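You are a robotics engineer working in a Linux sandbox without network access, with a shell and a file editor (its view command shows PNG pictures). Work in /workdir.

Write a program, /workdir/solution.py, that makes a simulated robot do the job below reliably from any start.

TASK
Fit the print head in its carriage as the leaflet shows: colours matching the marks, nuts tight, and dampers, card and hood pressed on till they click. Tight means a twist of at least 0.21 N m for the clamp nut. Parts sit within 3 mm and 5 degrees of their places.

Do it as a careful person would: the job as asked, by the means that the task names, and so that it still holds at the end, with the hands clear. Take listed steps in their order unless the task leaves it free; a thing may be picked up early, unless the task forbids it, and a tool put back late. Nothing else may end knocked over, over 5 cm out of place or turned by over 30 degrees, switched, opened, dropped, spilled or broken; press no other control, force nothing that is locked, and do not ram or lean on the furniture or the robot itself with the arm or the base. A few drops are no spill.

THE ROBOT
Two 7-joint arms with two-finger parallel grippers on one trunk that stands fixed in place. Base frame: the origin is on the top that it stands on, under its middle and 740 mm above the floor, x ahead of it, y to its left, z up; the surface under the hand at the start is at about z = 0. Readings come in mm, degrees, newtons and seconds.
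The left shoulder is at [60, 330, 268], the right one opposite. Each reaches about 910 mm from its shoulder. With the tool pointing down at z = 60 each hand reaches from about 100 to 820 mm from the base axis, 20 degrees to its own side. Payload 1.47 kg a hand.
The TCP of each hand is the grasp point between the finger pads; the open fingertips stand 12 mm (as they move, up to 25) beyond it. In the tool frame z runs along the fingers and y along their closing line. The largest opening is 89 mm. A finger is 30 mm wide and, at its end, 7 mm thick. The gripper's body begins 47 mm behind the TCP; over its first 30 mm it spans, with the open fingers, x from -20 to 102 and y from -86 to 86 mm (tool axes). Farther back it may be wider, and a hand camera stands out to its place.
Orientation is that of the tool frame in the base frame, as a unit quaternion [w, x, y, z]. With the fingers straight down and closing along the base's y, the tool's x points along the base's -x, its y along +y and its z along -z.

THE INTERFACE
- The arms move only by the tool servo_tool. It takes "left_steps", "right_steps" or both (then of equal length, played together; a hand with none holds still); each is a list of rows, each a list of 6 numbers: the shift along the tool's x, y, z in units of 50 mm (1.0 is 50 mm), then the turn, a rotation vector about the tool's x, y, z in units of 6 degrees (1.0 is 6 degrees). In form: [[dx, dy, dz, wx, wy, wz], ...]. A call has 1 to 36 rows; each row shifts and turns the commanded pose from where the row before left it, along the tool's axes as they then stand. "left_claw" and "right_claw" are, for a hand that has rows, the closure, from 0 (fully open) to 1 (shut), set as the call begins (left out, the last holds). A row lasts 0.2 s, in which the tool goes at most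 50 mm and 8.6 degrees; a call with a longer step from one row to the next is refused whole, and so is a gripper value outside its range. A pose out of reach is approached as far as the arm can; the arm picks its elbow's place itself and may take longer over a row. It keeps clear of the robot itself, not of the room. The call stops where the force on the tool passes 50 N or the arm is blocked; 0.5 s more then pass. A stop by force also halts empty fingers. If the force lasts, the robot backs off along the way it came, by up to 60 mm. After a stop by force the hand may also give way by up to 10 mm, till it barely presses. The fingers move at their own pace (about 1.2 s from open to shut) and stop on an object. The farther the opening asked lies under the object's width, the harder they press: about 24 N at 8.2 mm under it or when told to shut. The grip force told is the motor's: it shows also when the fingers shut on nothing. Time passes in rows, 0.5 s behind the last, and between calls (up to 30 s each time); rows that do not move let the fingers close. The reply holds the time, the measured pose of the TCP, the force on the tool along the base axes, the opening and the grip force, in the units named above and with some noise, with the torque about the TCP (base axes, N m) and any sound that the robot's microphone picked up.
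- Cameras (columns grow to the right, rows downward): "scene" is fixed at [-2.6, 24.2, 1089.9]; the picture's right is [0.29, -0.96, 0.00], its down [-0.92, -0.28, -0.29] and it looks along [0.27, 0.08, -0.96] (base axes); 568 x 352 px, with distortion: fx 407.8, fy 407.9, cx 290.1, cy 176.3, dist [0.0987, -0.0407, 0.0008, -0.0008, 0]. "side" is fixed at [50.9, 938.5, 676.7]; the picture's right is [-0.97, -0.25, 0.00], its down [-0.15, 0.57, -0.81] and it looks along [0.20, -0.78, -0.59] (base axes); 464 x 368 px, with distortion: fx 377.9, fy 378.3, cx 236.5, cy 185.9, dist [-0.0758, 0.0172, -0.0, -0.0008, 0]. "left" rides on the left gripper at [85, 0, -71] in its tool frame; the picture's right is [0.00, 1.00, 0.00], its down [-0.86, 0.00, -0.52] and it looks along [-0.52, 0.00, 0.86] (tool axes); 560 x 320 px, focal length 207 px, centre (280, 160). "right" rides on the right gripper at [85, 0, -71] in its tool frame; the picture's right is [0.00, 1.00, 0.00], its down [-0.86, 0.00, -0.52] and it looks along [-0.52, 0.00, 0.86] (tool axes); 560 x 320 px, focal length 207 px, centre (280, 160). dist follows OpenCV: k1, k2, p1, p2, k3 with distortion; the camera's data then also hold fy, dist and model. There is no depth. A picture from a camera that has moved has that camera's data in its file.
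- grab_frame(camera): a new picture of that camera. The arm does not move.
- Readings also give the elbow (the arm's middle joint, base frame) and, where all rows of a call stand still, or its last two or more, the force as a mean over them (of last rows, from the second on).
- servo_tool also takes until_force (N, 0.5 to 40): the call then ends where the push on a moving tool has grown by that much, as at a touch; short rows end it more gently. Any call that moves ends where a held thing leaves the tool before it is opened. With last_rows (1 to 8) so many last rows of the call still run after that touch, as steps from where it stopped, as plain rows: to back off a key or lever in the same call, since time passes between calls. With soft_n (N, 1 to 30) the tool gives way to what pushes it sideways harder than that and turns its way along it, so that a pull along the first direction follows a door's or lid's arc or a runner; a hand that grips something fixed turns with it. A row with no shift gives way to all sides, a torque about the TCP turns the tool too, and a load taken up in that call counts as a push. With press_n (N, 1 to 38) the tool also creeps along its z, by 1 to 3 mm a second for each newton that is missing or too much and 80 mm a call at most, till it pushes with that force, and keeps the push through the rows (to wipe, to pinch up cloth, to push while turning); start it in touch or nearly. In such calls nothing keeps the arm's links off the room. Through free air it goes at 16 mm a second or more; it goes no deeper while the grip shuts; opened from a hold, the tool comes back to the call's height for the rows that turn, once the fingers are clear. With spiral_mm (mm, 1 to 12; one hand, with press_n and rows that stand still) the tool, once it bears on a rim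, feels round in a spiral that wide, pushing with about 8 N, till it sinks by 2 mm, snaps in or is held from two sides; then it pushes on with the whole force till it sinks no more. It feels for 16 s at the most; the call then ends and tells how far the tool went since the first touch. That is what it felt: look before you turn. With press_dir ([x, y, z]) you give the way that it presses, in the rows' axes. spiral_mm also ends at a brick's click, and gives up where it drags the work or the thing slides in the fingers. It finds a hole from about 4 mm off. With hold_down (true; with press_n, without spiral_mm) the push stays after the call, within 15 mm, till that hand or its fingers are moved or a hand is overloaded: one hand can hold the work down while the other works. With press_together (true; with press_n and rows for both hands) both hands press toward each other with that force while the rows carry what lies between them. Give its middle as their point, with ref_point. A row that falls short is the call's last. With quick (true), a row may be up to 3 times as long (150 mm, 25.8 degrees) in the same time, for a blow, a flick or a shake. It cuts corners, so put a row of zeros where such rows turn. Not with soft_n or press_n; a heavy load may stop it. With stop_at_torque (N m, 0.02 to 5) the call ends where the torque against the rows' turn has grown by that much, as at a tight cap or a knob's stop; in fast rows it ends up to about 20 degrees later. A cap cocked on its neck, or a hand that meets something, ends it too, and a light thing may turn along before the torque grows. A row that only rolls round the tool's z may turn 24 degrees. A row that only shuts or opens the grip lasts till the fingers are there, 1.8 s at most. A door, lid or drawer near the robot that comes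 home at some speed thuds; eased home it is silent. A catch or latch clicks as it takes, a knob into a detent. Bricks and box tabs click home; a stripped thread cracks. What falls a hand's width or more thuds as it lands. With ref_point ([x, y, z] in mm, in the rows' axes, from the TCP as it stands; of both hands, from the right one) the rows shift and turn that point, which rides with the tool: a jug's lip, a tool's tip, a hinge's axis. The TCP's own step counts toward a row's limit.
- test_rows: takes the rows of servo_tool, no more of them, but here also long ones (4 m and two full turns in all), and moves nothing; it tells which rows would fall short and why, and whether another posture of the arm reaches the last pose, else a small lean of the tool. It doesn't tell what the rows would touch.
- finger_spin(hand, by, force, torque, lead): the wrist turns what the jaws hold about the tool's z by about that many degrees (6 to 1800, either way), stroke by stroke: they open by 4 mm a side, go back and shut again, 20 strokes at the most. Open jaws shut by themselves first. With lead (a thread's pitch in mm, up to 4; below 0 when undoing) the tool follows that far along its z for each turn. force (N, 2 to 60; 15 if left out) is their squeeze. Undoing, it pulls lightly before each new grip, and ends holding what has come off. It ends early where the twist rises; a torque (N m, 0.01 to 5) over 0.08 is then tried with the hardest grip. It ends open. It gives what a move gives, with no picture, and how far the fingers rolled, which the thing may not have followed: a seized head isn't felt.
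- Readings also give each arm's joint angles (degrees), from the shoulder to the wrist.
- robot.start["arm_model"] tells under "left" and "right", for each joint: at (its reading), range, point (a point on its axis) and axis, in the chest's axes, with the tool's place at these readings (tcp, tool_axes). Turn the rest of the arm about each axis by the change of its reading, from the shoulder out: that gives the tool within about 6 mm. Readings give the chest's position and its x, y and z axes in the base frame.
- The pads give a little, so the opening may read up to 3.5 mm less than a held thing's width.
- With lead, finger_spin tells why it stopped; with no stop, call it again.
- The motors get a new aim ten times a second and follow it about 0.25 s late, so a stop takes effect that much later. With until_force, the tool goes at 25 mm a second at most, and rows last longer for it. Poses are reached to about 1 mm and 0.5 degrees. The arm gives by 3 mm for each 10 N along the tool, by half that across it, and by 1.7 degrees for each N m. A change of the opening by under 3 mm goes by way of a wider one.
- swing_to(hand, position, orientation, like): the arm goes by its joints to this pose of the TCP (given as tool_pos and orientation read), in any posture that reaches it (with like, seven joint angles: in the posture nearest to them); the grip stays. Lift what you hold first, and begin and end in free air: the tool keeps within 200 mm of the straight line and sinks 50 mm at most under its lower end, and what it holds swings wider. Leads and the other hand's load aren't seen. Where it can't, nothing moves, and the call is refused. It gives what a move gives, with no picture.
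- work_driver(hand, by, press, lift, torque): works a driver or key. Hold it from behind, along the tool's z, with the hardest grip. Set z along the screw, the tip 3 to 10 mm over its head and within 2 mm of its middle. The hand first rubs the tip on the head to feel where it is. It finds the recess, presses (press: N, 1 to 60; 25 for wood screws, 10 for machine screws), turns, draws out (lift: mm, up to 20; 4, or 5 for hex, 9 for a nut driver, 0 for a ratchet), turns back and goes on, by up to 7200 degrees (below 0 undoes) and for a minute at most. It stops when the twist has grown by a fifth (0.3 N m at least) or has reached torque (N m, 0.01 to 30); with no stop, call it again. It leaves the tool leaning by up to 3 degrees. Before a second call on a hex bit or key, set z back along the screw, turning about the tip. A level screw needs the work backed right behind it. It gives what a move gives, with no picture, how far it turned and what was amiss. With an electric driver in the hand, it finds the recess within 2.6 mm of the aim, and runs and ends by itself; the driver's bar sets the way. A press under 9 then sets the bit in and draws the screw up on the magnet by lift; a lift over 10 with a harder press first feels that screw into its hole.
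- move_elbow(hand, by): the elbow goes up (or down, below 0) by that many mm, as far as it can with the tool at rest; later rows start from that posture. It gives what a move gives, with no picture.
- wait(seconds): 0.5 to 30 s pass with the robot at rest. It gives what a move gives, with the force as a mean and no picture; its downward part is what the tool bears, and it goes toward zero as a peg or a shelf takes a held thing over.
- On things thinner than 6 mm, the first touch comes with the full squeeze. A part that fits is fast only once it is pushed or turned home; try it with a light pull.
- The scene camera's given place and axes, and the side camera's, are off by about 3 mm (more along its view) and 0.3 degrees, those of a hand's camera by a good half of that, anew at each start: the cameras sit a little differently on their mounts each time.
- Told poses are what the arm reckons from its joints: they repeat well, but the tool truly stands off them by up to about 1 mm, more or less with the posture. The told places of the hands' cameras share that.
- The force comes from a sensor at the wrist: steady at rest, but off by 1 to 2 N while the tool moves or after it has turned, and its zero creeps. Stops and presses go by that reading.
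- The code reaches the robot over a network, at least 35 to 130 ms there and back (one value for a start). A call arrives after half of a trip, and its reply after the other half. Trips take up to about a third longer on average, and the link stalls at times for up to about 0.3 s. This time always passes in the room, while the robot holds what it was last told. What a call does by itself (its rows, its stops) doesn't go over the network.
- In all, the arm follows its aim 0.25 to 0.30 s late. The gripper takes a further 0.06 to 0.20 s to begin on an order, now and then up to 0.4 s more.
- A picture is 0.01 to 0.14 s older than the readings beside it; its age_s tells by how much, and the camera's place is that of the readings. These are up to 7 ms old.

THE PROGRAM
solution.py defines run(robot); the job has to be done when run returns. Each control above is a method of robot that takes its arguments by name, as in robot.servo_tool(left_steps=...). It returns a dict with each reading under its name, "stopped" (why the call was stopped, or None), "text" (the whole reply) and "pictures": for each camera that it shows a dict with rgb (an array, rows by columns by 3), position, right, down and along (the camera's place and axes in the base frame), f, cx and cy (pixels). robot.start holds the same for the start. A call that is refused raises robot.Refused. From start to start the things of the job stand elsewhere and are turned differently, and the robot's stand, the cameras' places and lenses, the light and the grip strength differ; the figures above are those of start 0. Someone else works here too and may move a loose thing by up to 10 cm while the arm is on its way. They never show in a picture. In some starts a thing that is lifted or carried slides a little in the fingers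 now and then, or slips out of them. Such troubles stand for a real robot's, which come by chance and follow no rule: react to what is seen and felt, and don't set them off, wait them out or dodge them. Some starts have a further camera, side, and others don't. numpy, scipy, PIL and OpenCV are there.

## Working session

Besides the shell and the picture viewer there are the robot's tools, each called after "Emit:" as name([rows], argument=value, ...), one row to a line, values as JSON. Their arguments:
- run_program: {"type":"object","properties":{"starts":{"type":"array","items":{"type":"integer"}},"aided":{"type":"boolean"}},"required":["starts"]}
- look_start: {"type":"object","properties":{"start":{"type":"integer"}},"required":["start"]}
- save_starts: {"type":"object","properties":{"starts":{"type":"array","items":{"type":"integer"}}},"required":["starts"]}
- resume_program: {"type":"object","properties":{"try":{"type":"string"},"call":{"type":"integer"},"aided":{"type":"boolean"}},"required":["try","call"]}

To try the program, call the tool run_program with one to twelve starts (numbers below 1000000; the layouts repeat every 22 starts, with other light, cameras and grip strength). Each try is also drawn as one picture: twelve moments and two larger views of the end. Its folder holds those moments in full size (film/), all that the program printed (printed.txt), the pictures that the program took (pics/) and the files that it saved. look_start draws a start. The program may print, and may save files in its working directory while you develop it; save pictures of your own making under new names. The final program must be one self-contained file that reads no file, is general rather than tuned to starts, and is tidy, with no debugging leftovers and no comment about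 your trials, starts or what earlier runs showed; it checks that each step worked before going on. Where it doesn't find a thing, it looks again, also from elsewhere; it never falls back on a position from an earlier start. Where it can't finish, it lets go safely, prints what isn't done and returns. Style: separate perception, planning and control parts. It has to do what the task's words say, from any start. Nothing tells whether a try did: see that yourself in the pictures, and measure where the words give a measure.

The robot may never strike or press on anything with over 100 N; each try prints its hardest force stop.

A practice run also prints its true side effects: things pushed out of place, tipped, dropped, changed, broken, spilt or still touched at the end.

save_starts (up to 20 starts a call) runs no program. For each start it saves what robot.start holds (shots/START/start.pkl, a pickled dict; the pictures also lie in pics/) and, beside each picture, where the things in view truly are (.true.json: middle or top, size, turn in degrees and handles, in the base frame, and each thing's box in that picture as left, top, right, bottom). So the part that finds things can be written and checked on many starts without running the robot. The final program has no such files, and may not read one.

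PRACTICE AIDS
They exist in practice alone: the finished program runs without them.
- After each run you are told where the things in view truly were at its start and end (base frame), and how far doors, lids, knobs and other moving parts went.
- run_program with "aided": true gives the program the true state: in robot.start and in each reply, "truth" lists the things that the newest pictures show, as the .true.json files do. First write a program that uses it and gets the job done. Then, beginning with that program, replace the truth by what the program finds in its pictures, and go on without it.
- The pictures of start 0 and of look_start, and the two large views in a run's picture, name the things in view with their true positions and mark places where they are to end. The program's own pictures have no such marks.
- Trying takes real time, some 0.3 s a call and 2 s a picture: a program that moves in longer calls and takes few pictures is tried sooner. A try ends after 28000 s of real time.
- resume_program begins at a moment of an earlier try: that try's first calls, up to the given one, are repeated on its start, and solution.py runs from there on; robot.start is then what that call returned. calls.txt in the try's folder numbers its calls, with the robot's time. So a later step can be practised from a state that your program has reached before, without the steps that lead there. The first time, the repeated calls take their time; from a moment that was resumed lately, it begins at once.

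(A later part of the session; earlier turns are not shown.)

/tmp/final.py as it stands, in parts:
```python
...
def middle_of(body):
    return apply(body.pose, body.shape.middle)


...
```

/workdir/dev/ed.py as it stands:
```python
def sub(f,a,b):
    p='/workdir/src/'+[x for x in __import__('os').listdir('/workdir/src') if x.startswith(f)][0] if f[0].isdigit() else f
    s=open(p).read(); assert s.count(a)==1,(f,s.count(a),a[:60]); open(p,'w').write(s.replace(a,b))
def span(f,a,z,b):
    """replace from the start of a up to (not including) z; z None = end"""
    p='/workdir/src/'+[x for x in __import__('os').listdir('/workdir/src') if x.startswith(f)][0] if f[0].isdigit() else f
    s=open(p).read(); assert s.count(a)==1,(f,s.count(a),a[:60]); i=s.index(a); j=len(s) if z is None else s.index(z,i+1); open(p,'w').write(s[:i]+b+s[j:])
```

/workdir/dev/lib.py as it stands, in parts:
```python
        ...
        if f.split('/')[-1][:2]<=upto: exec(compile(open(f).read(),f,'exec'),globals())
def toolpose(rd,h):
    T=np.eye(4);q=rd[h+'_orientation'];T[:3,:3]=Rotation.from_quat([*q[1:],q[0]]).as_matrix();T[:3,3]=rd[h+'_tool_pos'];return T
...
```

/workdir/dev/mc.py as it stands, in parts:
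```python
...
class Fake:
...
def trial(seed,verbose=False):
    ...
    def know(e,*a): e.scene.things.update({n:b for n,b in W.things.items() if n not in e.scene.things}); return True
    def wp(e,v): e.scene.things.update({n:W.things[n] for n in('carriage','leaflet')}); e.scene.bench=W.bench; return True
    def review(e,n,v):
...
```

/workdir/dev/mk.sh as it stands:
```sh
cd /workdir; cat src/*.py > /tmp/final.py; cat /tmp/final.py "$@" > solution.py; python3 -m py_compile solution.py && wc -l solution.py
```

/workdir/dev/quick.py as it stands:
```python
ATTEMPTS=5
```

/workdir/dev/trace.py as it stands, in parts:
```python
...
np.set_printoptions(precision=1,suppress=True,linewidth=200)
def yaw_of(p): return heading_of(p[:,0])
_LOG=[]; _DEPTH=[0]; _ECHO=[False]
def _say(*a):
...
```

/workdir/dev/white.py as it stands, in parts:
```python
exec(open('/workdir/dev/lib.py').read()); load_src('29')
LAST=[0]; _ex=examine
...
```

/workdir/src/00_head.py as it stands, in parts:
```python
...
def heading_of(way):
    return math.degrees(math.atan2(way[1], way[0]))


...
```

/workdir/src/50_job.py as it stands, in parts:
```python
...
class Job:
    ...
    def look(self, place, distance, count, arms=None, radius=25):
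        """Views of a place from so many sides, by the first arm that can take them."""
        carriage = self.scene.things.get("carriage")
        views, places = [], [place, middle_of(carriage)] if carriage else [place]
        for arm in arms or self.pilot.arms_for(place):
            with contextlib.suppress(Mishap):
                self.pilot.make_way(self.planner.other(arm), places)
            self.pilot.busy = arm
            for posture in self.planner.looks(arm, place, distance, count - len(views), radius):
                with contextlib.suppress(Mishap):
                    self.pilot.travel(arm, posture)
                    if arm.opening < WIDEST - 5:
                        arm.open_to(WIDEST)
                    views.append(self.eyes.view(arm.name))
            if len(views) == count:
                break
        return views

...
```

```bash
cd /workdir; export OMP_NUM_THREADS=1 OPENBLAS_NUM_THREADS=1; python3 - <<'E'
exec(open('/workdir/dev/ed.py').read())
sub('50','''        carriage = self.scene.things.get("carriage")
        views, places = [], [place, middle_of(carriage)] if carriage else [place]
''','''        views, carriage = [], self.scene.things.get("carriage")
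        places = [place, middle_of(carriage)] if carriage else [place]
''')
sub('/workdir/dev/lib.py',"def toolpose","def yaw_of(p): return heading_of(p[:,0])\ndef toolpose")
sub('/workdir/dev/mc.py',"    def wp(e,v): e.scene","    blind=[int(os.environ.get('BLIND',0))]\n    def wp(e,v):\n        blind[0]-=1\n        if blind[0]>=0: f.notes.append(f'blind{len(v)}'); return False\n        e.scene")
E
(BLIND=3 python3 dev/mc.py 0 1 6 & BLIND=4 python3 dev/mc.py 11 12 2;  BLIND=1 python3 dev/mc.py 5; wait); sh dev/mk.sh dev/trace.py dev/quick.py
```

```text
11 FAIL the carriage is not to be seen sw9/20s cpu1 blind4 blind6*3 
12 FAIL the carriage is not to be seen sw9/20s cpu1 blind4 blind6*3 
2 FAIL the carriage is not to be seen sw9/21s cpu1 blind4 blind6*3 
5 ok sw75/196s cpu23 he>R13 blind4 
0 ok sw78/207s cpu26 heL13 ye>R8 blind4 blind6*2 hi2*2 
1 ok sw79/211s cpu22 ma>R11 blind4 blind6*2 
6 ok sw90/245s cpu37 ma>L4 blind4 blind6*2 hi3*2 
2263 solution.py
```

Emit:
run_program(starts=[102,89,101,91,96,103,88,97,100,106,99,107])

```text
start 102: the program ran to its end; ended at 1123 s after 507 calls; force stops 0; side effects: none; picture: runs/015_start102/film.png
truly, at the start (base frame, mm): print head middle [469.0, 483.0, 17.0], turned 70.0 degrees; clamp frame middle [312.0, 428.0, 7.0], turned -64.0 degrees; clamp nut middle [183.0, -92.0, 10.0], turned -1.0 degrees; clamp nut middle [112.0, 240.0, 10.0], turned -117.0 degrees; black damper middle [315.0, 11.0, 20.0], turned -80.0 degrees; cyan damper middle [170.0, 145.0, 20.0], turned -178.0 degrees; magenta damper middle [105.0, 103.0, 20.0], turned 145.0 degrees; yellow damper middle [115.0, 45.0, 20.0], turned -48.0 degrees; white damper middle [184.0, 251.0, 20.0], turned 40.0 degrees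; driver card middle [247.0, 257.0, 23.0], turned -166.0 degrees; damper hood middle [637.0, 280.0, 19.0], turned 128.0 degrees; print head leaflet middle [497.0, -66.0, 133.0], turned -139.0 degrees; peg board middle [148.0, -14.0, 8.0], turned -135.0 degrees
truly, at the end (base frame, mm): print head middle [325.0, 199.0, 33.0], turned -135.0 degrees; clamp frame middle [325.0, 198.0, 47.0], turned -135.0 degrees; clamp nut middle [265.0, 138.0, 58.0], turned -27.0 degrees; clamp nut middle [385.0, 258.0, 58.0], turned -64.0 degrees; black damper middle [356.0, 230.0, 60.0], turned -135.0 degrees; cyan damper middle [341.0, 214.0, 60.0], turned -135.0 degrees; magenta damper middle [325.0, 199.0, 60.0], turned -135.0 degrees; yellow damper middle [310.0, 183.0, 60.0], turned 45.0 degrees; white damper middle [294.0, 167.0, 60.0], turned 45.0 degrees; driver card middle [366.0, 157.0, 39.0], turned -135.0 degrees; damper hood middle [325.0, 198.0, 67.0], turned 45.0 degrees; print head leaflet middle [497.0, -66.0, 133.0], turned -139.0 degrees; peg board middle [148.0, -14.0, 8.0], turned -135.0 degrees
Trying again: the frame is not where it was.
Trying again: the white is out of reach that way.
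Trying again: the white is out of reach that way.
All parts are fitted.
heard snap|snap|snap|snap|snap|snap|snap
mishaps 3 real 1341 cpu 134

start 89: the program ran to its end; ended at 912 s after 398 calls; force stops 0; side effects: none; picture: runs/015_start89/film.png
truly, at the start (base frame, mm): print head middle [134.0, -159.0, 17.0], turned -104.0 degrees; clamp frame middle [173.0, 62.0, 7.0], turned -143.0 degrees; clamp nut middle [684.0, -495.0, 10.0], turned 96.0 degrees; clamp nut middle [271.0, -216.0, 10.0], turned 125.0 degrees; black damper middle [461.0, -93.0, 20.0], turned 167.0 degrees; cyan damper middle [419.0, -409.0, 20.0], turned -72.0 degrees; magenta damper middle [533.0, -419.0, 7.0], turned 32.0 degrees; yellow damper middle [568.0, -183.0, 20.0], turned -150.0 degrees; white damper middle [606.0, -290.0, 20.0], turned 41.0 degrees; driver card middle [570.0, -505.0, 23.0], turned -32.0 degrees; damper hood middle [250.0, -19.0, 19.0], turned -155.0 degrees; peg board middle [571.0, -363.0, 8.0], turned -48.0 degrees; print head leaflet middle [633.0, -16.0, 133.0], turned -42.0 degrees
truly, at the end (base frame, mm): print head middle [367.0, -170.0, 33.0], turned -45.0 degrees; clamp frame middle [368.0, -170.0, 47.0], turned 135.0 degrees; clamp nut middle [428.0, -230.0, 58.0], turned 151.0 degrees; clamp nut middle [308.0, -109.0, 58.0], turned 110.0 degrees; black damper middle [336.0, -139.0, 60.0], turned -45.0 degrees; cyan damper middle [352.0, -154.0, 60.0], turned -45.0 degrees; magenta damper middle [367.0, -170.0, 60.0], turned 135.0 degrees; yellow damper middle [383.0, -185.0, 60.0], turned -45.0 degrees; white damper middle [399.0, -201.0, 60.0], turned 135.0 degrees; driver card middle [409.0, -128.0,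 40.0], turned -45.0 degrees; damper hood middle [368.0, -170.0, 67.0], turned 135.0 degrees
All parts are fitted.
heard snap|snap|snap|snap|snap|snap|snap
mishaps 0 real 1113 cpu 72

start 101: the program ran to its end; ended at 1039 s after 462 calls; force stops 0; side effects: none; picture: runs/015_start101/film.png
truly, at the start (base frame, mm): print head middle [239.0, 389.0, 17.0], turned -78.0 degrees; clamp frame middle [604.0, 436.0, 7.0], turned 50.0 degrees; clamp nut middle [493.0, 183.0, 10.0], turned 107.0 degrees; clamp nut middle [176.0, 284.0, 10.0], turned -112.0 degrees; black damper middle [315.0, -4.0, 20.0], turned 153.0 degrees; cyan damper middle [313.0, 290.0, 9.0], turned 135.0 degrees; magenta damper middle [130.0, 194.0, 20.0], turned 126.0 degrees; yellow damper middle [273.0, 52.0, 10.0], turned 45.0 degrees; white damper middle [282.0, -69.0, 20.0], turned -131.0 degrees; driver card middle [41.0, 119.0, 23.0], turned 27.0 degrees; damper hood middle [422.0, 510.0, 19.0], turned -137.0 degrees; print head leaflet middle [544.0, -9.0, 133.0], turned -138.0 degrees; peg board middle [148.0, -14.0, 8.0], turned -135.0 degrees
truly, at the end (base frame, mm): print head middle [325.0, 198.0, 33.0], turned -135.0 degrees; clamp frame middle [326.0, 198.0, 47.0], turned 45.0 degrees; clamp nut middle [265.0, 138.0, 58.0], turned 52.0 degrees; clamp nut middle [385.0, 258.0, 58.0], turned -145.0 degrees; black damper middle [356.0, 229.0, 60.0], turned -135.0 degrees; cyan damper middle [340.0, 213.0, 60.0], turned -136.0 degrees; magenta damper middle [325.0, 198.0, 60.0], turned -135.0 degrees; yellow damper middle [309.0, 182.0, 60.0], turned 46.0 degrees; white damper middle [294.0, 167.0, 60.0], turned -135.0 degrees; driver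 card middle [366.0, 157.0, 40.0], turned 45.0 degrees; damper hood middle [326.0, 198.0, 67.0], turned -135.0 degrees; print head leaflet middle [544.0, -9.0, 133.0], turned -138.0 degrees; peg board middle [148.0, -14.0, 8.0], turned -135.0 degrees
All parts are fitted.
heard snap|snap|snap|snap|snap|snap|snap
mishaps 0 real 1253 cpu 90

start 91: the program ran to its end; ended at 927 s after 391 calls; force stops 0; side effects: none; picture: runs/015_start91/film.png
truly, at the start (base frame, mm): print head middle [269.0, 504.0, 17.0], turned 62.0 degrees; clamp frame middle [194.0, 291.0, 7.0], turned 61.0 degrees; clamp nut middle [473.0, 272.0, 10.0], turned 31.0 degrees; clamp nut middle [164.0, 93.0, 10.0], turned -79.0 degrees; black damper middle [227.0, 63.0, 20.0], turned -134.0 degrees; cyan damper middle [489.0, 193.0, 20.0], turned 12.0 degrees; magenta damper middle [248.0, 141.0, 20.0], turned 14.0 degrees; yellow damper middle [283.0, 45.0, 20.0], turned -72.0 degrees; white damper middle [456.0, 39.0, 20.0], turned -102.0 degrees; driver card middle [271.0, -212.0, 23.0], turned 51.0 degrees; damper hood middle [498.0, 420.0, 19.0], turned 123.0 degrees; print head leaflet middle [636.0, 121.0, 133.0], turned -91.0 degrees; peg board middle [365.0, -55.0, 8.0], turned -90.0 degrees
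truly, at the end (base frame, mm): print head middle [340.0, 220.0, 33.0], turned -90.0 degrees; clamp frame middle [340.0, 221.0, 47.0], turned 90.0 degrees; clamp nut middle [340.0, 135.0, 58.0], turned 50.0 degrees; clamp nut middle [340.0, 305.0, 58.0], turned -54.0 degrees; black damper middle [340.0, 264.0, 60.0], turned -90.0 degrees; cyan damper middle [340.0, 242.0, 60.0], turned 90.0 degrees; magenta damper middle [340.0, 220.0, 60.0], turned 90.0 degrees; yellow damper middle [340.0, 198.0, 60.0], turned -90.0 degrees; white damper middle [340.0, 176.0, 60.0], turned -91.0 degrees; driver card middle [398.0, 220.0, 40.0], turned 90.0 degrees; damper hood middle [340.0, 221.0, 67.0], turned 90.0 degrees; peg board middle [365.0, -55.0, 8.0], turned -90.0 degrees
All parts are fitted.
heard snap|snap|snap|snap|pop|snap|snap|snap|snap
mishaps 0 real 1126 cpu 68

start 96: the simulator could not run this start; take another

start 103: the program ran to its end; ended at 1034 s after 454 calls; force stops 0; side effects: none; picture: runs/015_start103/film.png
truly, at the start (base frame, mm): print head middle [335.0, 423.0, 17.0], turned -108.0 degrees; clamp frame middle [484.0, 374.0, 7.0], turned -115.0 degrees; clamp nut middle [469.0, 108.0, 10.0], turned 150.0 degrees; clamp nut middle [176.0, 327.0, 10.0], turned -106.0 degrees; black damper middle [393.0, 59.0, 20.0], turned -116.0 degrees; cyan damper middle [292.0, -39.0, 20.0], turned 173.0 degrees; magenta damper middle [180.0, 113.0, 20.0], turned -18.0 degrees; yellow damper middle [242.0, 255.0, 20.0], turned -118.0 degrees; white damper middle [15.0, -117.0, 20.0], turned -151.0 degrees; driver card middle [48.0, -193.0, 23.0], turned -168.0 degrees; damper hood middle [689.0, 193.0, 19.0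], turned -155.0 degrees; print head leaflet middle [510.0, -60.0, 133.0], turned -137.0 degrees; peg board middle [148.0, -14.0, 8.0], turned -135.0 degrees
truly, at the end (base frame, mm): print head middle [325.0, 198.0, 33.0], turned -135.0 degrees; clamp frame middle [325.0, 198.0, 47.0], turned -135.0 degrees; clamp nut middle [265.0, 138.0, 58.0], turned 55.0 degrees; clamp nut middle [385.0, 258.0, 58.0], turned -66.0 degrees; black damper middle [356.0, 229.0, 60.0], turned -135.0 degrees; cyan damper middle [341.0, 213.0, 60.0], turned -135.0 degrees; magenta damper middle [325.0, 198.0, 60.0], turned 45.0 degrees; yellow damper middle [310.0, 182.0, 60.0], turned -135.0 degrees; white damper middle [294.0, 166.0, 60.0], turned -134.0 degrees; driver card middle [366.0, 157.0, 39.0], turned -135.0 degrees; damper hood middle [325.0, 198.0, 67.0], turned -135.0 degrees; print head leaflet middle [510.0, -60.0, 133.0], turned -137.0 degrees; peg board middle [148.0, -14.0, 8.0], turned -135.0 degrees
All parts are fitted.
heard snap|snap|snap|snap|snap|snap|snap
mishaps 0 real 1241 cpu 104

start 88: the program ran to its end; ended at 960 s after 420 calls; force stops 0; side effects: none; picture: runs/015_start88/film.png
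truly, at the start (base frame, mm): print head middle [212.0, 418.0, 17.0], turned 77.0 degrees; clamp frame middle [463.0, 281.0, 7.0], turned -81.0 degrees; clamp nut middle [197.0, 96.0, 10.0], turned -7.0 degrees; clamp nut middle [454.0, -87.0, 10.0], turned 122.0 degrees; black damper middle [252.0, 146.0, 20.0], turned -139.0 degrees; cyan damper middle [498.0, -191.0, 20.0], turned -12.0 degrees; magenta damper middle [444.0, 65.0, 20.0], turned -96.0 degrees; yellow damper middle [147.0, 260.0, 20.0], turned -108.0 degrees; white damper middle [434.0, -251.0, 20.0], turned 48.0 degrees; driver card middle [470.0, -19.0, 23.0], turned 8.0 degrees; damper hood middle [389.0, 517.0, 19.0], turned 92.0 degrees; peg board middle [365.0, -55.0, 8.0], turned -90.0 degrees; print head leaflet middle [642.0, 110.0, 133.0], turned -93.0 degrees
truly, at the end (base frame, mm): print head middle [340.0, 220.0, 33.0], turned -90.0 degrees; clamp frame middle [341.0, 220.0, 47.0], turned -90.0 degrees; clamp nut middle [340.0, 305.0, 58.0], turned -12.0 degrees; clamp nut middle [340.0, 135.0, 58.0], turned 134.0 degrees; black damper middle [340.0, 264.0, 60.0], turned -90.0 degrees; cyan damper middle [340.0, 242.0, 60.0], turned 90.0 degrees; magenta damper middle [340.0, 220.0, 60.0], turned -90.0 degrees; yellow damper middle [340.0, 198.0, 60.0], turned -89.0 degrees; white damper middle [340.0, 176.0, 60.0], turned 90.0 degrees; driver card middle [398.0, 220.0, 40.0], turned -90.0 degrees; damper hood middle [341.0, 220.0, 67.0], turned 90.0 degrees; peg board middle [365.0, -55.0, 8.0], turned -90.0 degrees
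Trying again: the white is crooked in the fingers.
All parts are fitted.
heard snap|snap|snap|snap|snap|snap|snap
mishaps 1 real 1160 cpu 79

start 97: the program ran to its end; ended at 928 s after 376 calls; force stops 0; side effects: none; picture: runs/015_start97/film.png
truly, at the start (base frame, mm): print head middle [156.0, 207.0, 17.0], turned 114.0 degrees; clamp frame middle [269.0, 473.0, 7.0], turned -17.0 degrees; clamp nut middle [443.0, 6.0, 10.0], turned 33.0 degrees; clamp nut middle [250.0, 184.0, 10.0], turned 99.0 degrees; black damper middle [241.0, 92.0, 20.0], turned -57.0 degrees; cyan damper middle [450.0, 313.0, 20.0], turned -160.0 degrees; magenta damper middle [445.0, -107.0, 20.0], turned 69.0 degrees; yellow damper middle [182.0, 25.0, 20.0], turned 55.0 degrees; white damper middle [491.0, 242.0, 20.0], turned 105.0 degrees; driver card middle [505.0, -171.0, 23.0], turned 68.0 degrees; damper hood middle [512.0, 459.0, 19.0], turned -23.0 degrees; peg board middle [365.0, -55.0, 8.0], turned -90.0 degrees; print head leaflet middle [638.0, 70.0, 133.0], turned -89.0 degrees
truly, at the end (base frame, mm): print head middle [340.0, 220.0, 33.0], turned -90.0 degrees; clamp frame middle [340.0, 220.0, 47.0], turned -90.0 degrees; clamp nut middle [340.0, 305.0, 58.0], turned 42.0 degrees; clamp nut middle [340.0, 135.0, 58.0], turned 87.0 degrees; black damper middle [340.0, 264.0, 60.0], turned -90.0 degrees; cyan damper middle [340.0, 242.0, 60.0], turned -90.0 degrees; magenta damper middle [340.0, 220.0, 60.0], turned 90.0 degrees; yellow damper middle [340.0, 198.0, 60.0], turned -90.0 degrees; white damper middle [340.0, 176.0, 60.0], turned 90.0 degrees; driver card middle [398.0, 220.0, 39.0], turned 90.0 degrees; damper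 hood middle [340.0, 220.0, 67.0], turned -90.0 degrees; peg board middle [365.0, -55.0, 8.0], turned -90.0 degrees
All parts are fitted.
heard snap|snap|snap|snap|snap|snap|snap
mishaps 0 real 1075 cpu 65

start 100: the program ran to its end; ended at 881 s after 380 calls; force stops 0; side effects: none; picture: runs/015_start100/film.png
truly, at the start (base frame, mm): print head middle [115.0, 169.0, 17.0], turned 95.0 degrees; clamp frame middle [280.0, 484.0, 7.0], turned -113.0 degrees; clamp nut middle [461.0, -201.0, 10.0], turned -32.0 degrees; clamp nut middle [418.0, 92.0, 10.0], turned -2.0 degrees; black damper middle [296.0, -296.0, 20.0], turned 13.0 degrees; cyan damper middle [219.0, 298.0, 20.0], turned 141.0 degrees; magenta damper middle [112.0, -156.0, 20.0], turned 104.0 degrees; yellow damper middle [453.0, 45.0, 20.0], turned 161.0 degrees; white damper middle [180.0, 102.0, 20.0], turned -157.0 degrees; driver card middle [246.0, -114.0, 23.0], turned 95.0 degrees; damper hood middle [398.0, 486.0, 19.0], turned -94.0 degrees; peg board middle [315.0, -105.0, 8.0], turned -90.0 degrees; print head leaflet middle [586.0, 150.0, 133.0], turned -90.0 degrees
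truly, at the end (base frame, mm): print head middle [290.0, 170.0, 33.0], turned -90.0 degrees; clamp frame middle [290.0, 170.0, 47.0], turned 90.0 degrees; clamp nut middle [290.0, 255.0, 58.0], turned 37.0 degrees; clamp nut middle [290.0, 85.0, 58.0], turned -82.0 degrees; black damper middle [290.0, 214.0, 60.0], turned 90.0 degrees; cyan damper middle [290.0, 192.0, 60.0], turned 90.0 degrees; magenta damper middle [290.0, 170.0, 60.0], turned -90.0 degrees; yellow damper middle [290.0, 148.0, 60.0], turned -91.0 degrees; white damper middle [290.0, 126.0, 60.0], turned -90.0 degrees; driver card middle [348.0, 170.0, 40.0], turned 90.0 degrees; damper hood middle [290.0, 170.0, 67.0], turned -90.0 degrees
All parts are fitted.
heard snap|snap|snap|snap|snap|snap|snap
mishaps 0 real 1042 cpu 69

start 106: the program ran to its end; ended at 939 s after 406 calls; force stops 0; side effects: none; picture: runs/015_start106/film.png
truly, at the start (base frame, mm): print head middle [269.0, 456.0, 17.0], turned 22.0 degrees; clamp frame middle [423.0, 201.0, 7.0], turned -108.0 degrees; clamp nut middle [279.0, 364.0, 10.0], turned -9.0 degrees; clamp nut middle [405.0, 15.0, 10.0], turned -142.0 degrees; black damper middle [493.0, -139.0, 20.0], turned -170.0 degrees; cyan damper middle [196.0, 257.0, 20.0], turned -114.0 degrees; magenta damper middle [462.0, -292.0, 20.0], turned -142.0 degrees; yellow damper middle [357.0, -302.0, 20.0], turned 3.0 degrees; white damper middle [176.0, 82.0, 20.0], turned 58.0 degrees; driver card middle [211.0, -288.0, 23.0], turned -78.0 degrees; damper hood middle [475.0, 437.0, 19.0], turned 171.0 degrees; print head leaflet middle [606.0, 115.0, 133.0], turned -91.0 degrees; peg board middle [315.0, -105.0, 8.0],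 turned -90.0 degrees
truly, at the end (base frame, mm): print head middle [290.0, 170.0, 33.0], turned -90.0 degrees; clamp frame middle [290.0, 171.0, 47.0], turned -90.0 degrees; clamp nut middle [290.0, 255.0, 58.0], turned -53.0 degrees; clamp nut middle [290.0, 85.0, 58.0], turned -146.0 degrees; black damper middle [290.0, 214.0, 60.0], turned -90.0 degrees; cyan damper middle [290.0, 192.0, 60.0], turned -90.0 degrees; magenta damper middle [290.0, 170.0, 60.0], turned -90.0 degrees; yellow damper middle [290.0, 148.0, 60.0], turned 90.0 degrees; white damper middle [290.0, 126.0, 60.0], turned 90.0 degrees; driver card middle [348.0, 170.0, 39.0], turned -90.0 degrees; damper hood middle [290.0, 171.0, 67.0], turned 90.0 degrees; peg board middle [315.0, -105.0, 8.0], turned -90.0 degrees
Trying again: the head is not where it was.
All parts are fitted.
heard snap|snap|snap|snap|snap|pop|snap|snap|snap
mishaps 1 real 1098 cpu 74

start 99: the program ran to its end; ended at 996 s after 460 calls; force stops 0; side effects: none; picture: runs/015_start99/film.png
truly, at the start (base frame, mm): print head middle [365.0, 289.0, 17.0], turned -12.0 degrees; clamp frame middle [173.0, 217.0, 7.0], turned 93.0 degrees; clamp nut middle [405.0, 17.0, 10.0], turned 127.0 degrees; clamp nut middle [379.0, -33.0, 10.0], turned -135.0 degrees; black damper middle [217.0, -117.0, 20.0], turned 40.0 degrees; cyan damper middle [169.0, 25.0, 20.0], turned -126.0 degrees; magenta damper middle [351.0, -82.0, 20.0], turned 154.0 degrees; yellow damper middle [95.0, 123.0, 20.0], turned -23.0 degrees; white damper middle [108.0, -2.0, 20.0], turned -142.0 degrees; driver card middle [-53.0, -118.0, 23.0], turned 116.0 degrees; damper hood middle [556.0, 198.0, 19.0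], turned 61.0 degrees; print head leaflet middle [502.0, -133.0, 133.0], turned -139.0 degrees; peg board middle [148.0, -85.0, 8.0], turned -135.0 degrees
truly, at the end (base frame, mm): print head middle [325.0, 127.0, 33.0], turned -135.0 degrees; clamp frame middle [325.0, 128.0, 47.0], turned 45.0 degrees; clamp nut middle [385.0, 187.0, 58.0], turned 146.0 degrees; clamp nut middle [265.0, 67.0, 58.0], turned -174.0 degrees; black damper middle [356.0, 159.0, 60.0], turned 45.0 degrees; cyan damper middle [341.0, 143.0, 60.0], turned -135.0 degrees; magenta damper middle [325.0, 127.0, 60.0], turned -135.0 degrees; yellow damper middle [310.0, 112.0, 60.0], turned 46.0 degrees; white damper middle [294.0, 96.0, 60.0], turned -135.0 degrees; driver card middle [366.0, 86.0, 39.0], turned 45.0 degrees; damper hood middle [325.0, 128.0, 67.0], turned 45.0 degrees; print head leaflet middle [502.0, -133.0, 133.0], turned -139.0 degrees; peg board middle [148.0, -85.0, 8.0], turned -135.0 degrees
Trying again: the cyan has left the fingers.
Trying again: a swing was stopped: stopped (right hand): the held thing left the tool; the commanded pose is now the measured one.
All parts are fitted.
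heard snap|snap|snap|snap|snap|thud|snap|snap
mishaps 2 real 1190 cpu 109

start 107: the program ran to its end; ended at 1014 s after 467 calls; force stops 0; side effects: none; picture: runs/015_start107/film.png
truly, at the start (base frame, mm): print head middle [294.0, 433.0, 17.0], turned -73.0 degrees; clamp frame middle [578.0, 390.0, 7.0], turned 18.0 degrees; clamp nut middle [106.0, 220.0, 10.0], turned -20.0 degrees; clamp nut middle [227.0, 306.0, 10.0], turned 5.0 degrees; black damper middle [270.0, -59.0, 20.0], turned 12.0 degrees; cyan damper middle [303.0, 19.0, 20.0], turned -53.0 degrees; magenta damper middle [147.0, -95.0, 20.0], turned -70.0 degrees; yellow damper middle [409.0, 97.0, 20.0], turned -61.0 degrees; white damper middle [181.0, 161.0, 20.0], turned -41.0 degrees; driver card middle [193.0, -125.0, 23.0], turned 39.0 degrees; damper hood middle [679.0, 170.0, 19.0], turned -8.0 degrees; print head leaflet middle [469.0, -74.0, 133.0], turned -135.0 degrees; peg board middle [148.0, -14.0, 8.0], turned -135.0 degrees
truly, at the end (base frame, mm): print head middle [325.0, 198.0, 33.0], turned -135.0 degrees; clamp frame middle [324.0, 198.0, 47.0], turned 45.0 degrees; clamp nut middle [385.0, 258.0, 58.0], turned -7.0 degrees; clamp nut middle [265.0, 138.0, 58.0], turned 15.0 degrees; black damper middle [356.0, 230.0, 60.0], turned -135.0 degrees; cyan damper middle [341.0, 214.0, 60.0], turned -135.0 degrees; magenta damper middle [325.0, 198.0, 60.0], turned 45.0 degrees; yellow damper middle [310.0, 183.0, 60.0], turned -134.0 degrees; white damper middle [294.0, 167.0, 60.0], turned -135.0 degrees; driver card middle [366.0, 156.0, 40.0], turned 45.0 degrees; damper hood middle [324.0, 198.0, 67.0], turned -135.0 degrees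; print head leaflet middle [469.0, -74.0, 133.0], turned -135.0 degrees; peg board middle [148.0, -14.0, 8.0], turned -135.0 degrees
Trying again: a swing was stopped: stopped (left hand): the held thing left the tool; the commanded pose is now the measured one.
Trying again: a swing was stopped: stopped (right hand): the held thing left the tool; the commanded pose is now the measured one.
Trying again: the hood is not where it was.
All parts are fitted.
heard snap|snap|snap|snap|snap|snap|snap
mishaps 3 real 1206 cpu 91
```

```bash
cd /workdir; for s in 91 106; do echo == $s; grep -n "pop" -B14 -A32 runs/015_start$s/trace.txt | cut -c1-230; done
```

```text
== 91
574-  = judged  (339.7,198.0,72.2)y89.8t0.0 L0.41 S0.09 M0.15 
575-  = judged  (339.7,198.0,67.3)y89.8t0.0 L0.35 S0.05 M0.10 
576-  = judged  (339.7,198.1,62.8)y89.8t0.0 L0.29 S0.07 M0.11 
577-  = judged  (339.7,198.0,59.7)y89.8t0.0 L0.27 S0.08 M0.12 
578-  = judged  (339.7,198.1,54.9)y89.8t0.0 L0.30 S0.08 M0.13 
579-  = judged  (339.7,196.9,81.1)y89.8t2.9 L0.48 S0.36 M0.39 
580-  = judged  (339.7,196.9,81.1)y89.8t2.8 L0.48 S0.36 M0.40 
581-  = slid yellow None 
582-  = carriage_in yellow (339.8,219.8,-0.0)(0.0,0.0,-0.3) 
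583-  #274 servo l {'until_force': 5.0} t734 p(338.9,193.1,95.0) F(0.1,0.0,-0.1) op30.0  H=13.4 held(-4.6,-0.0,41.6)(-0.0,-0.2,-0.0)
584-  = line_up  (339.6,193.0,81.6)(0.0,0.2,-0.3) 
585-  #275 servo l {'until_force': 5.0} t737 p(339.7,192.7,81.9) F(0.4,0.0,0.6) op30.0  heard: snap stopped in row 9 (left hand): TOUCH H=0.3 held(-4.6,-0.0,41.6)(-0.0,-0.2,-0.0)
586- > finish 
587-  = click_home  True 
588:  #276 servo l {'left_claw': 0.53} t738 p(339.7,192.8,81.8) F(0.0,0.1,0.0) op42.0  heard: pop
589-  #277 servo l {'until_force': 15.0} t741 p(339.6,192.4,141.9) F(-0.1,0.1,-0.3) op42.0 
590-  #279 pic left
591-  = judged  (339.7,198.1,59.9)y89.0t0.0 L0.41 S0.63 M0.55 
592-  = follow yellow (339.7,198.1,59.9)y89.0t0.0 
593-> secure black
594- #280 swing l  t744 p(339.3,264.3,128.9) F(-0.1,-0.1,0.1) op42.0 q(16,-28,-2,161,-2,47,-76)
595- #281 servo l {'left_claw': 1.0} t746 p(339.6,264.1,129.2) F(0.0,0.0,-0.1) op0.0 
596- #282 servo l {'until_force': 5.0} t748 p(340.8,263.9,104.5) F(0.1,0.0,0.8) op0.0  stopped in row 11 (left hand): TOUCH
597- #283 servo l {'until_force': 12} t750 p(340.3,264.0,104.6) F(0.2,-0.2,0.2) op0.0  stopped in row 5 (left hand): TOUCH
598- #284 servo l {'until_force': 15.0} t752 p(340.1,263.9,129.0) F(0.0,0.3,0.1) op0.0 
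599-> secure cyan
600- #285 swing l  t753 p(339.6,241.5,128.9) F(0.0,0.3,0.3) op0.0 q(18,-27,0,160,-0,47,-72)
601- #286 servo l {'until_force': 5.0} t756 p(340.1,242.0,104.6) F(-0.1,-0.3,0.8) op0.0  stopped in row 10 (left hand): TOUCH
602- #287 servo l {'until_force': 12} t757 p(340.2,242.0,104.6) F(-0.7,0.1,0.9) op0.0  stopped in row 5 (left hand): TOUCH
603- #288 servo l {'until_force': 15.0} t759 p(339.8,242.2,128.8) F(-0.1,-0.1,-0.3) op0.0 
604-> secure magenta
605- #289 swing l  t760 p(339.6,220.2,128.4) F(-0.1,-0.1,-0.1) op0.0 q(23,-25,-1,159,-1,46,-68)
606- #290 servo l {'until_force': 5.0} t763 p(340.0,220.2,104.4) F(-0.1,0.2,0.9) op0.0  stopped in row 10 (left hand): TOUCH
607- #291 servo l {'until_force': 12} t764 p(340.2,220.2,104.4) F(-0.8,0.1,1.1) op0.0  stopped in row 5 (left hand): TOUCH
608- #292 servo l {'until_force': 15.0} t766 p(340.0,220.1,128.7) F(-0.1,0.3,-0.1) op0.0 
609-> secure yellow
610- #293 swing l  t768 p(339.8,198.1,128.9) F(0.2,-0.2,-0.1) op0.0 q(27,-23,-2,157,-1,46,-64)
611- #294 servo l {'until_force': 5.0} t770 p(340.0,197.8,104.5) F(0.1,0.0,0.2) op0.0  heard: snap stopped in row 11 (left hand): TOUCH
612- #295 servo l {'until_force': 12} t772 p(340.0,197.8,104.4) F(0.3,-0.2,0.6) op0.0  stopped in row 5 (left hand): TOUCH
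613- #296 servo l {'until_force': 15.0} t774 p(340.1,197.8,128.3) F(-0.1,0.0,-0.3) op0.0 
614-> advance white
615- > locate white
616-  #297 swing l  t776 p(456.3,21.7,120.1) F(-0.1,0.0,-0.4) op0.0 q(36,14,2,119,-1,48,-52)
617-  #298 servo l {'left_claw': 0.0} t779 p(455.9,20.5,120.0) F(-0.3,0.0,-0.1) op88.8 
618-  #300 pic left
619-  #301 swing l  t783 p(474.2,39.2,119.6) F(-0.1,0.3,-0.4) op88.8 q(32,14,4,118,-1,48,36)
620-  #303 pic left
== 106
651-  = judged  (290.6,126.1,70.7)y-90.2t0.1 L-0.30 S0.32 M0.00 
652-  = judged  (290.6,126.1,65.6)y-90.2t0.1 L-0.35 S0.38 M0.00 
653-  = judged  (290.6,126.1,63.8)y-90.2t0.1 L-0.34 S0.40 M0.00 
654-  = judged  (290.6,126.1,58.7)y-90.2t0.1 L-0.30 S0.28 M0.00 
655-  = judged  (290.6,126.1,55.6)y-90.2t0.1 L-0.28 S0.25 M0.00 
656-  = judged  (290.6,127.6,79.3)y-90.2t1.6 L-0.26 S0.55 M0.00 
657-  = judged  (290.6,127.6,79.3)y-90.2t1.6 L-0.26 S0.55 M0.00 
658-  = slid white None 
659-  = carriage_in white (290.0,170.4,-0.1)(0.0,0.0,0.1) 
660-  #316 servo r {'until_force': 5.0} t791 p(290.6,121.2,94.3) F(0.1,-0.1,0.4) op30.0  H=12.8 held(5.1,0.0,41.5)(-0.0,-0.1,0.0)
661-  = line_up  (290.1,121.3,81.4)(-0.0,0.1,0.1) 
662-  #317 servo r {'until_force': 5.0} t794 p(290.2,121.5,81.6) F(-0.1,-0.1,0.3) op30.0  heard: snap stopped in row 9 (right hand): TOUCH H=0.1 held(5.1,0.0,41.5)(-0.0,-0.1,0.0)
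663- > finish 
664-  = click_home  True 
665:  #318 servo r {'right_claw': 0.53} t795 p(290.2,121.5,81.6) F(0.1,-0.1,-0.6) op42.1  heard: pop
666-  #319 servo r {'until_force': 15.0} t798 p(290.1,121.9,142.4) F(-0.1,0.0,0.4) op42.1 
667-  #321 pic right
668-  = judged  (289.8,126.6,59.8)y-89.8t0.0 L0.27 S0.80 M0.56 
669-  = follow white (289.8,126.6,59.8)y-89.8t0.0 
670-> secure black
671- #322 swing r  t801 p(289.5,214.9,128.7) F(-0.4,-0.1,-0.4) op42.1 q(71,29,-4,95,2,57,-24)
672- #323 servo r {'right_claw': 1.0} t802 p(289.5,214.8,129.0) F(0.0,0.3,0.1) op0.0 
673- #324 servo r {'until_force': 5.0} t806 p(289.5,215.5,104.6) F(-0.2,-0.4,0.9) op0.0  stopped in row 12 (right hand): TOUCH
674- #325 servo r {'until_force': 12} t807 p(289.6,215.6,104.6) F(-0.1,0.0,0.5) op0.0  stopped in row 7 (right hand): TOUCH
675- #326 servo r {'until_force': 15.0} t809 p(289.8,214.7,128.5) F(0.1,-0.4,0.1) op0.0 
676-> secure cyan
677- #327 swing r  t810 p(289.3,192.9,128.7) F(0.3,-0.3,0.6) op0.0 q(69,25,-4,101,2,54,-25)
678- #328 servo r {'until_force': 5.0} t813 p(289.5,193.0,104.5) F(-0.2,-0.6,0.8) op0.0  stopped in row 12 (right hand): TOUCH
679- #329 servo r {'until_force': 12} t815 p(289.5,193.1,104.5) F(0.1,-0.5,0.9) op0.0  stopped in row 6 (right hand): TOUCH
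680- #330 servo r {'until_force': 15.0} t817 p(289.4,192.7,129.1) F(-0.3,-0.1,0.0) op0.0 
681-> secure magenta
682- #331 swing r  t818 p(288.8,171.3,128.7) F(-0.1,-0.6,0.0) op0.0 q(63,21,3,106,-1,53,-23)
683- #332 servo r {'until_force': 5.0} t821 p(289.5,171.0,104.4) F(0.4,-0.3,1.3) op0.0  stopped in row 12 (right hand): TOUCH
684- #333 servo r {'until_force': 12} t823 p(289.6,171.2,104.4) F(-0.5,-0.8,0.9) op0.0  stopped in row 6 (right hand): TOUCH
685- #334 servo r {'until_force': 15.0} t824 p(289.7,171.2,128.6) F(-0.5,0.5,-0.3) op0.0 
686-> secure yellow
687- #335 swing r  t826 p(289.0,149.1,128.7) F(0.0,-0.3,-0.2) op0.0 q(61,18,4,111,-1,51,-24)
688- #336 servo r {'until_force': 5.0} t828 p(289.5,148.8,104.5) F(-0.3,-0.1,1.0) op0.0  stopped in row 10 (right hand): TOUCH
689- #337 servo r {'until_force': 12} t830 p(289.7,148.9,104.5) F(-0.2,-0.4,0.5) op0.0  stopped in row 6 (right hand): TOUCH
690- #338 servo r {'until_force': 15.0} t832 p(289.9,148.8,128.3) F(-0.3,-0.1,-0.1) op0.0 
691-> secure white
692- #339 swing r  t833 p(289.1,127.2,129.2) F(-0.3,0.3,0.0) op0.0 q(68,14,-5,116,2,50,-28)
693- #340 servo r {'until_force': 5.0} t836 p(289.3,127.6,104.4) F(-0.7,-0.3,0.6) op0.0  heard: snap stopped in row 11 (right hand): TOUCH
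694- #341 servo r {'until_force': 12} t838 p(289.5,127.7,104.4) F(-0.1,-0.2,0.6) op0.0  stopped in row 6 (right hand): TOUCH
695- #342 servo r {'until_force': 15.0} t839 p(289.1,126.9,128.7) F(0.3,-0.3,0.2) op0.0 
696-> advance card
697- > locate card
```

```bash
cd /workdir; grep -n "out of reach" -B9 -A2 runs/015_start102/trace.txt | cut -c1-330; grep -n "next_move white" runs/015_start102/trace.txt
```

```text
725- > take 
726-  #365 servo r {'right_claw': 0.57} t911 p(191.6,235.5,120.0) F(-0.1,0.5,-0.1) op38.4 
727-  #366 swing r  t914 p(179.5,247.9,101.6) F(0.1,0.4,0.5) op38.4 q(74,31,6,96,-4,53,41)
728-  #368 pic right
729-  = judged  (183.5,250.9,19.9)y39.6t0.0 L0.67 S0.51 M0.54 
730-  = follow white (183.5,250.9,19.9)y39.6t0.0 
731-  #369 test right hand would fall short: row 4 (row 4: the arm would meet the robot's body; short by 7.0 mm and 0.0 degrees; no clear posture reaches the last pose from here; it does with the tool turned by [11.0
732-  #370 servo r {'right_claw': 0.57} t916 p(179.4,247.7,101.3) F(-0.1,0.3,0.2) op38.4 
733-  #371 servo r {'until_force': 15.0} t916 p(179.4,247.7,101.4) F(0.0,0.3,-0.1) op38.4 
734:  !! take Mishap the white is out of reach that way
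735-> advance white
736- > locate white
--
754-  #379 servo r {'right_claw': 0.57} t928 p(192.6,234.8,119.5) F(0.3,0.4,0.0) op37.5 
755-  #380 swing r  t935 p(147.9,87.4,348.0) F(-0.3,-1.2,-0.4) op37.5 q(72,-10,5,108,1,82,-141)
756-  #381 swing r  t936 p(178.7,247.6,101.5) F(-0.6,-1.2,-0.5) op37.5 q(75,31,5,97,-3,53,-139)
757-  #383 pic right
758-  = judged  (183.6,251.2,19.9)y-139.9t0.0 L0.51 S0.66 M0.60 
759-  = follow white (183.6,251.2,19.9)y-139.9t0.0 
760-  #384 test right hand would fall short: row 4 (row 4: the arm would meet the robot's body; short by 7.0 mm and 0.0 degrees; no clear posture reaches the last pose from here; it does with the tool turned by [-10.
761-  #385 servo r {'right_claw': 0.57} t939 p(179.1,247.5,101.6) F(-0.2,-1.3,-0.8) op37.5 
762-  #386 servo r {'until_force': 15.0} t940 p(179.1,247.5,101.7) F(-0.1,0.1,0.2) op37.5 
763:  !! take Mishap the white is out of reach that way
764-> advance white
765- > locate white
724: = next_move white plan[white right c5.8 lean0/0 g(-5.0,0.0,41.7) op38/42] 
752: = next_move white plan[white right c6.4 lean0/0 g(5.0,0.0,41.7) op38/42] 
782: = next_move white plan[white right c3.0 lean0/0 g(0.0,0.0,36.0) op30/26] [7s]
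828: = next_move white plan[white right c3.0 lean0/0 g(-5.0,0.0,41.7) op46/42] 
```

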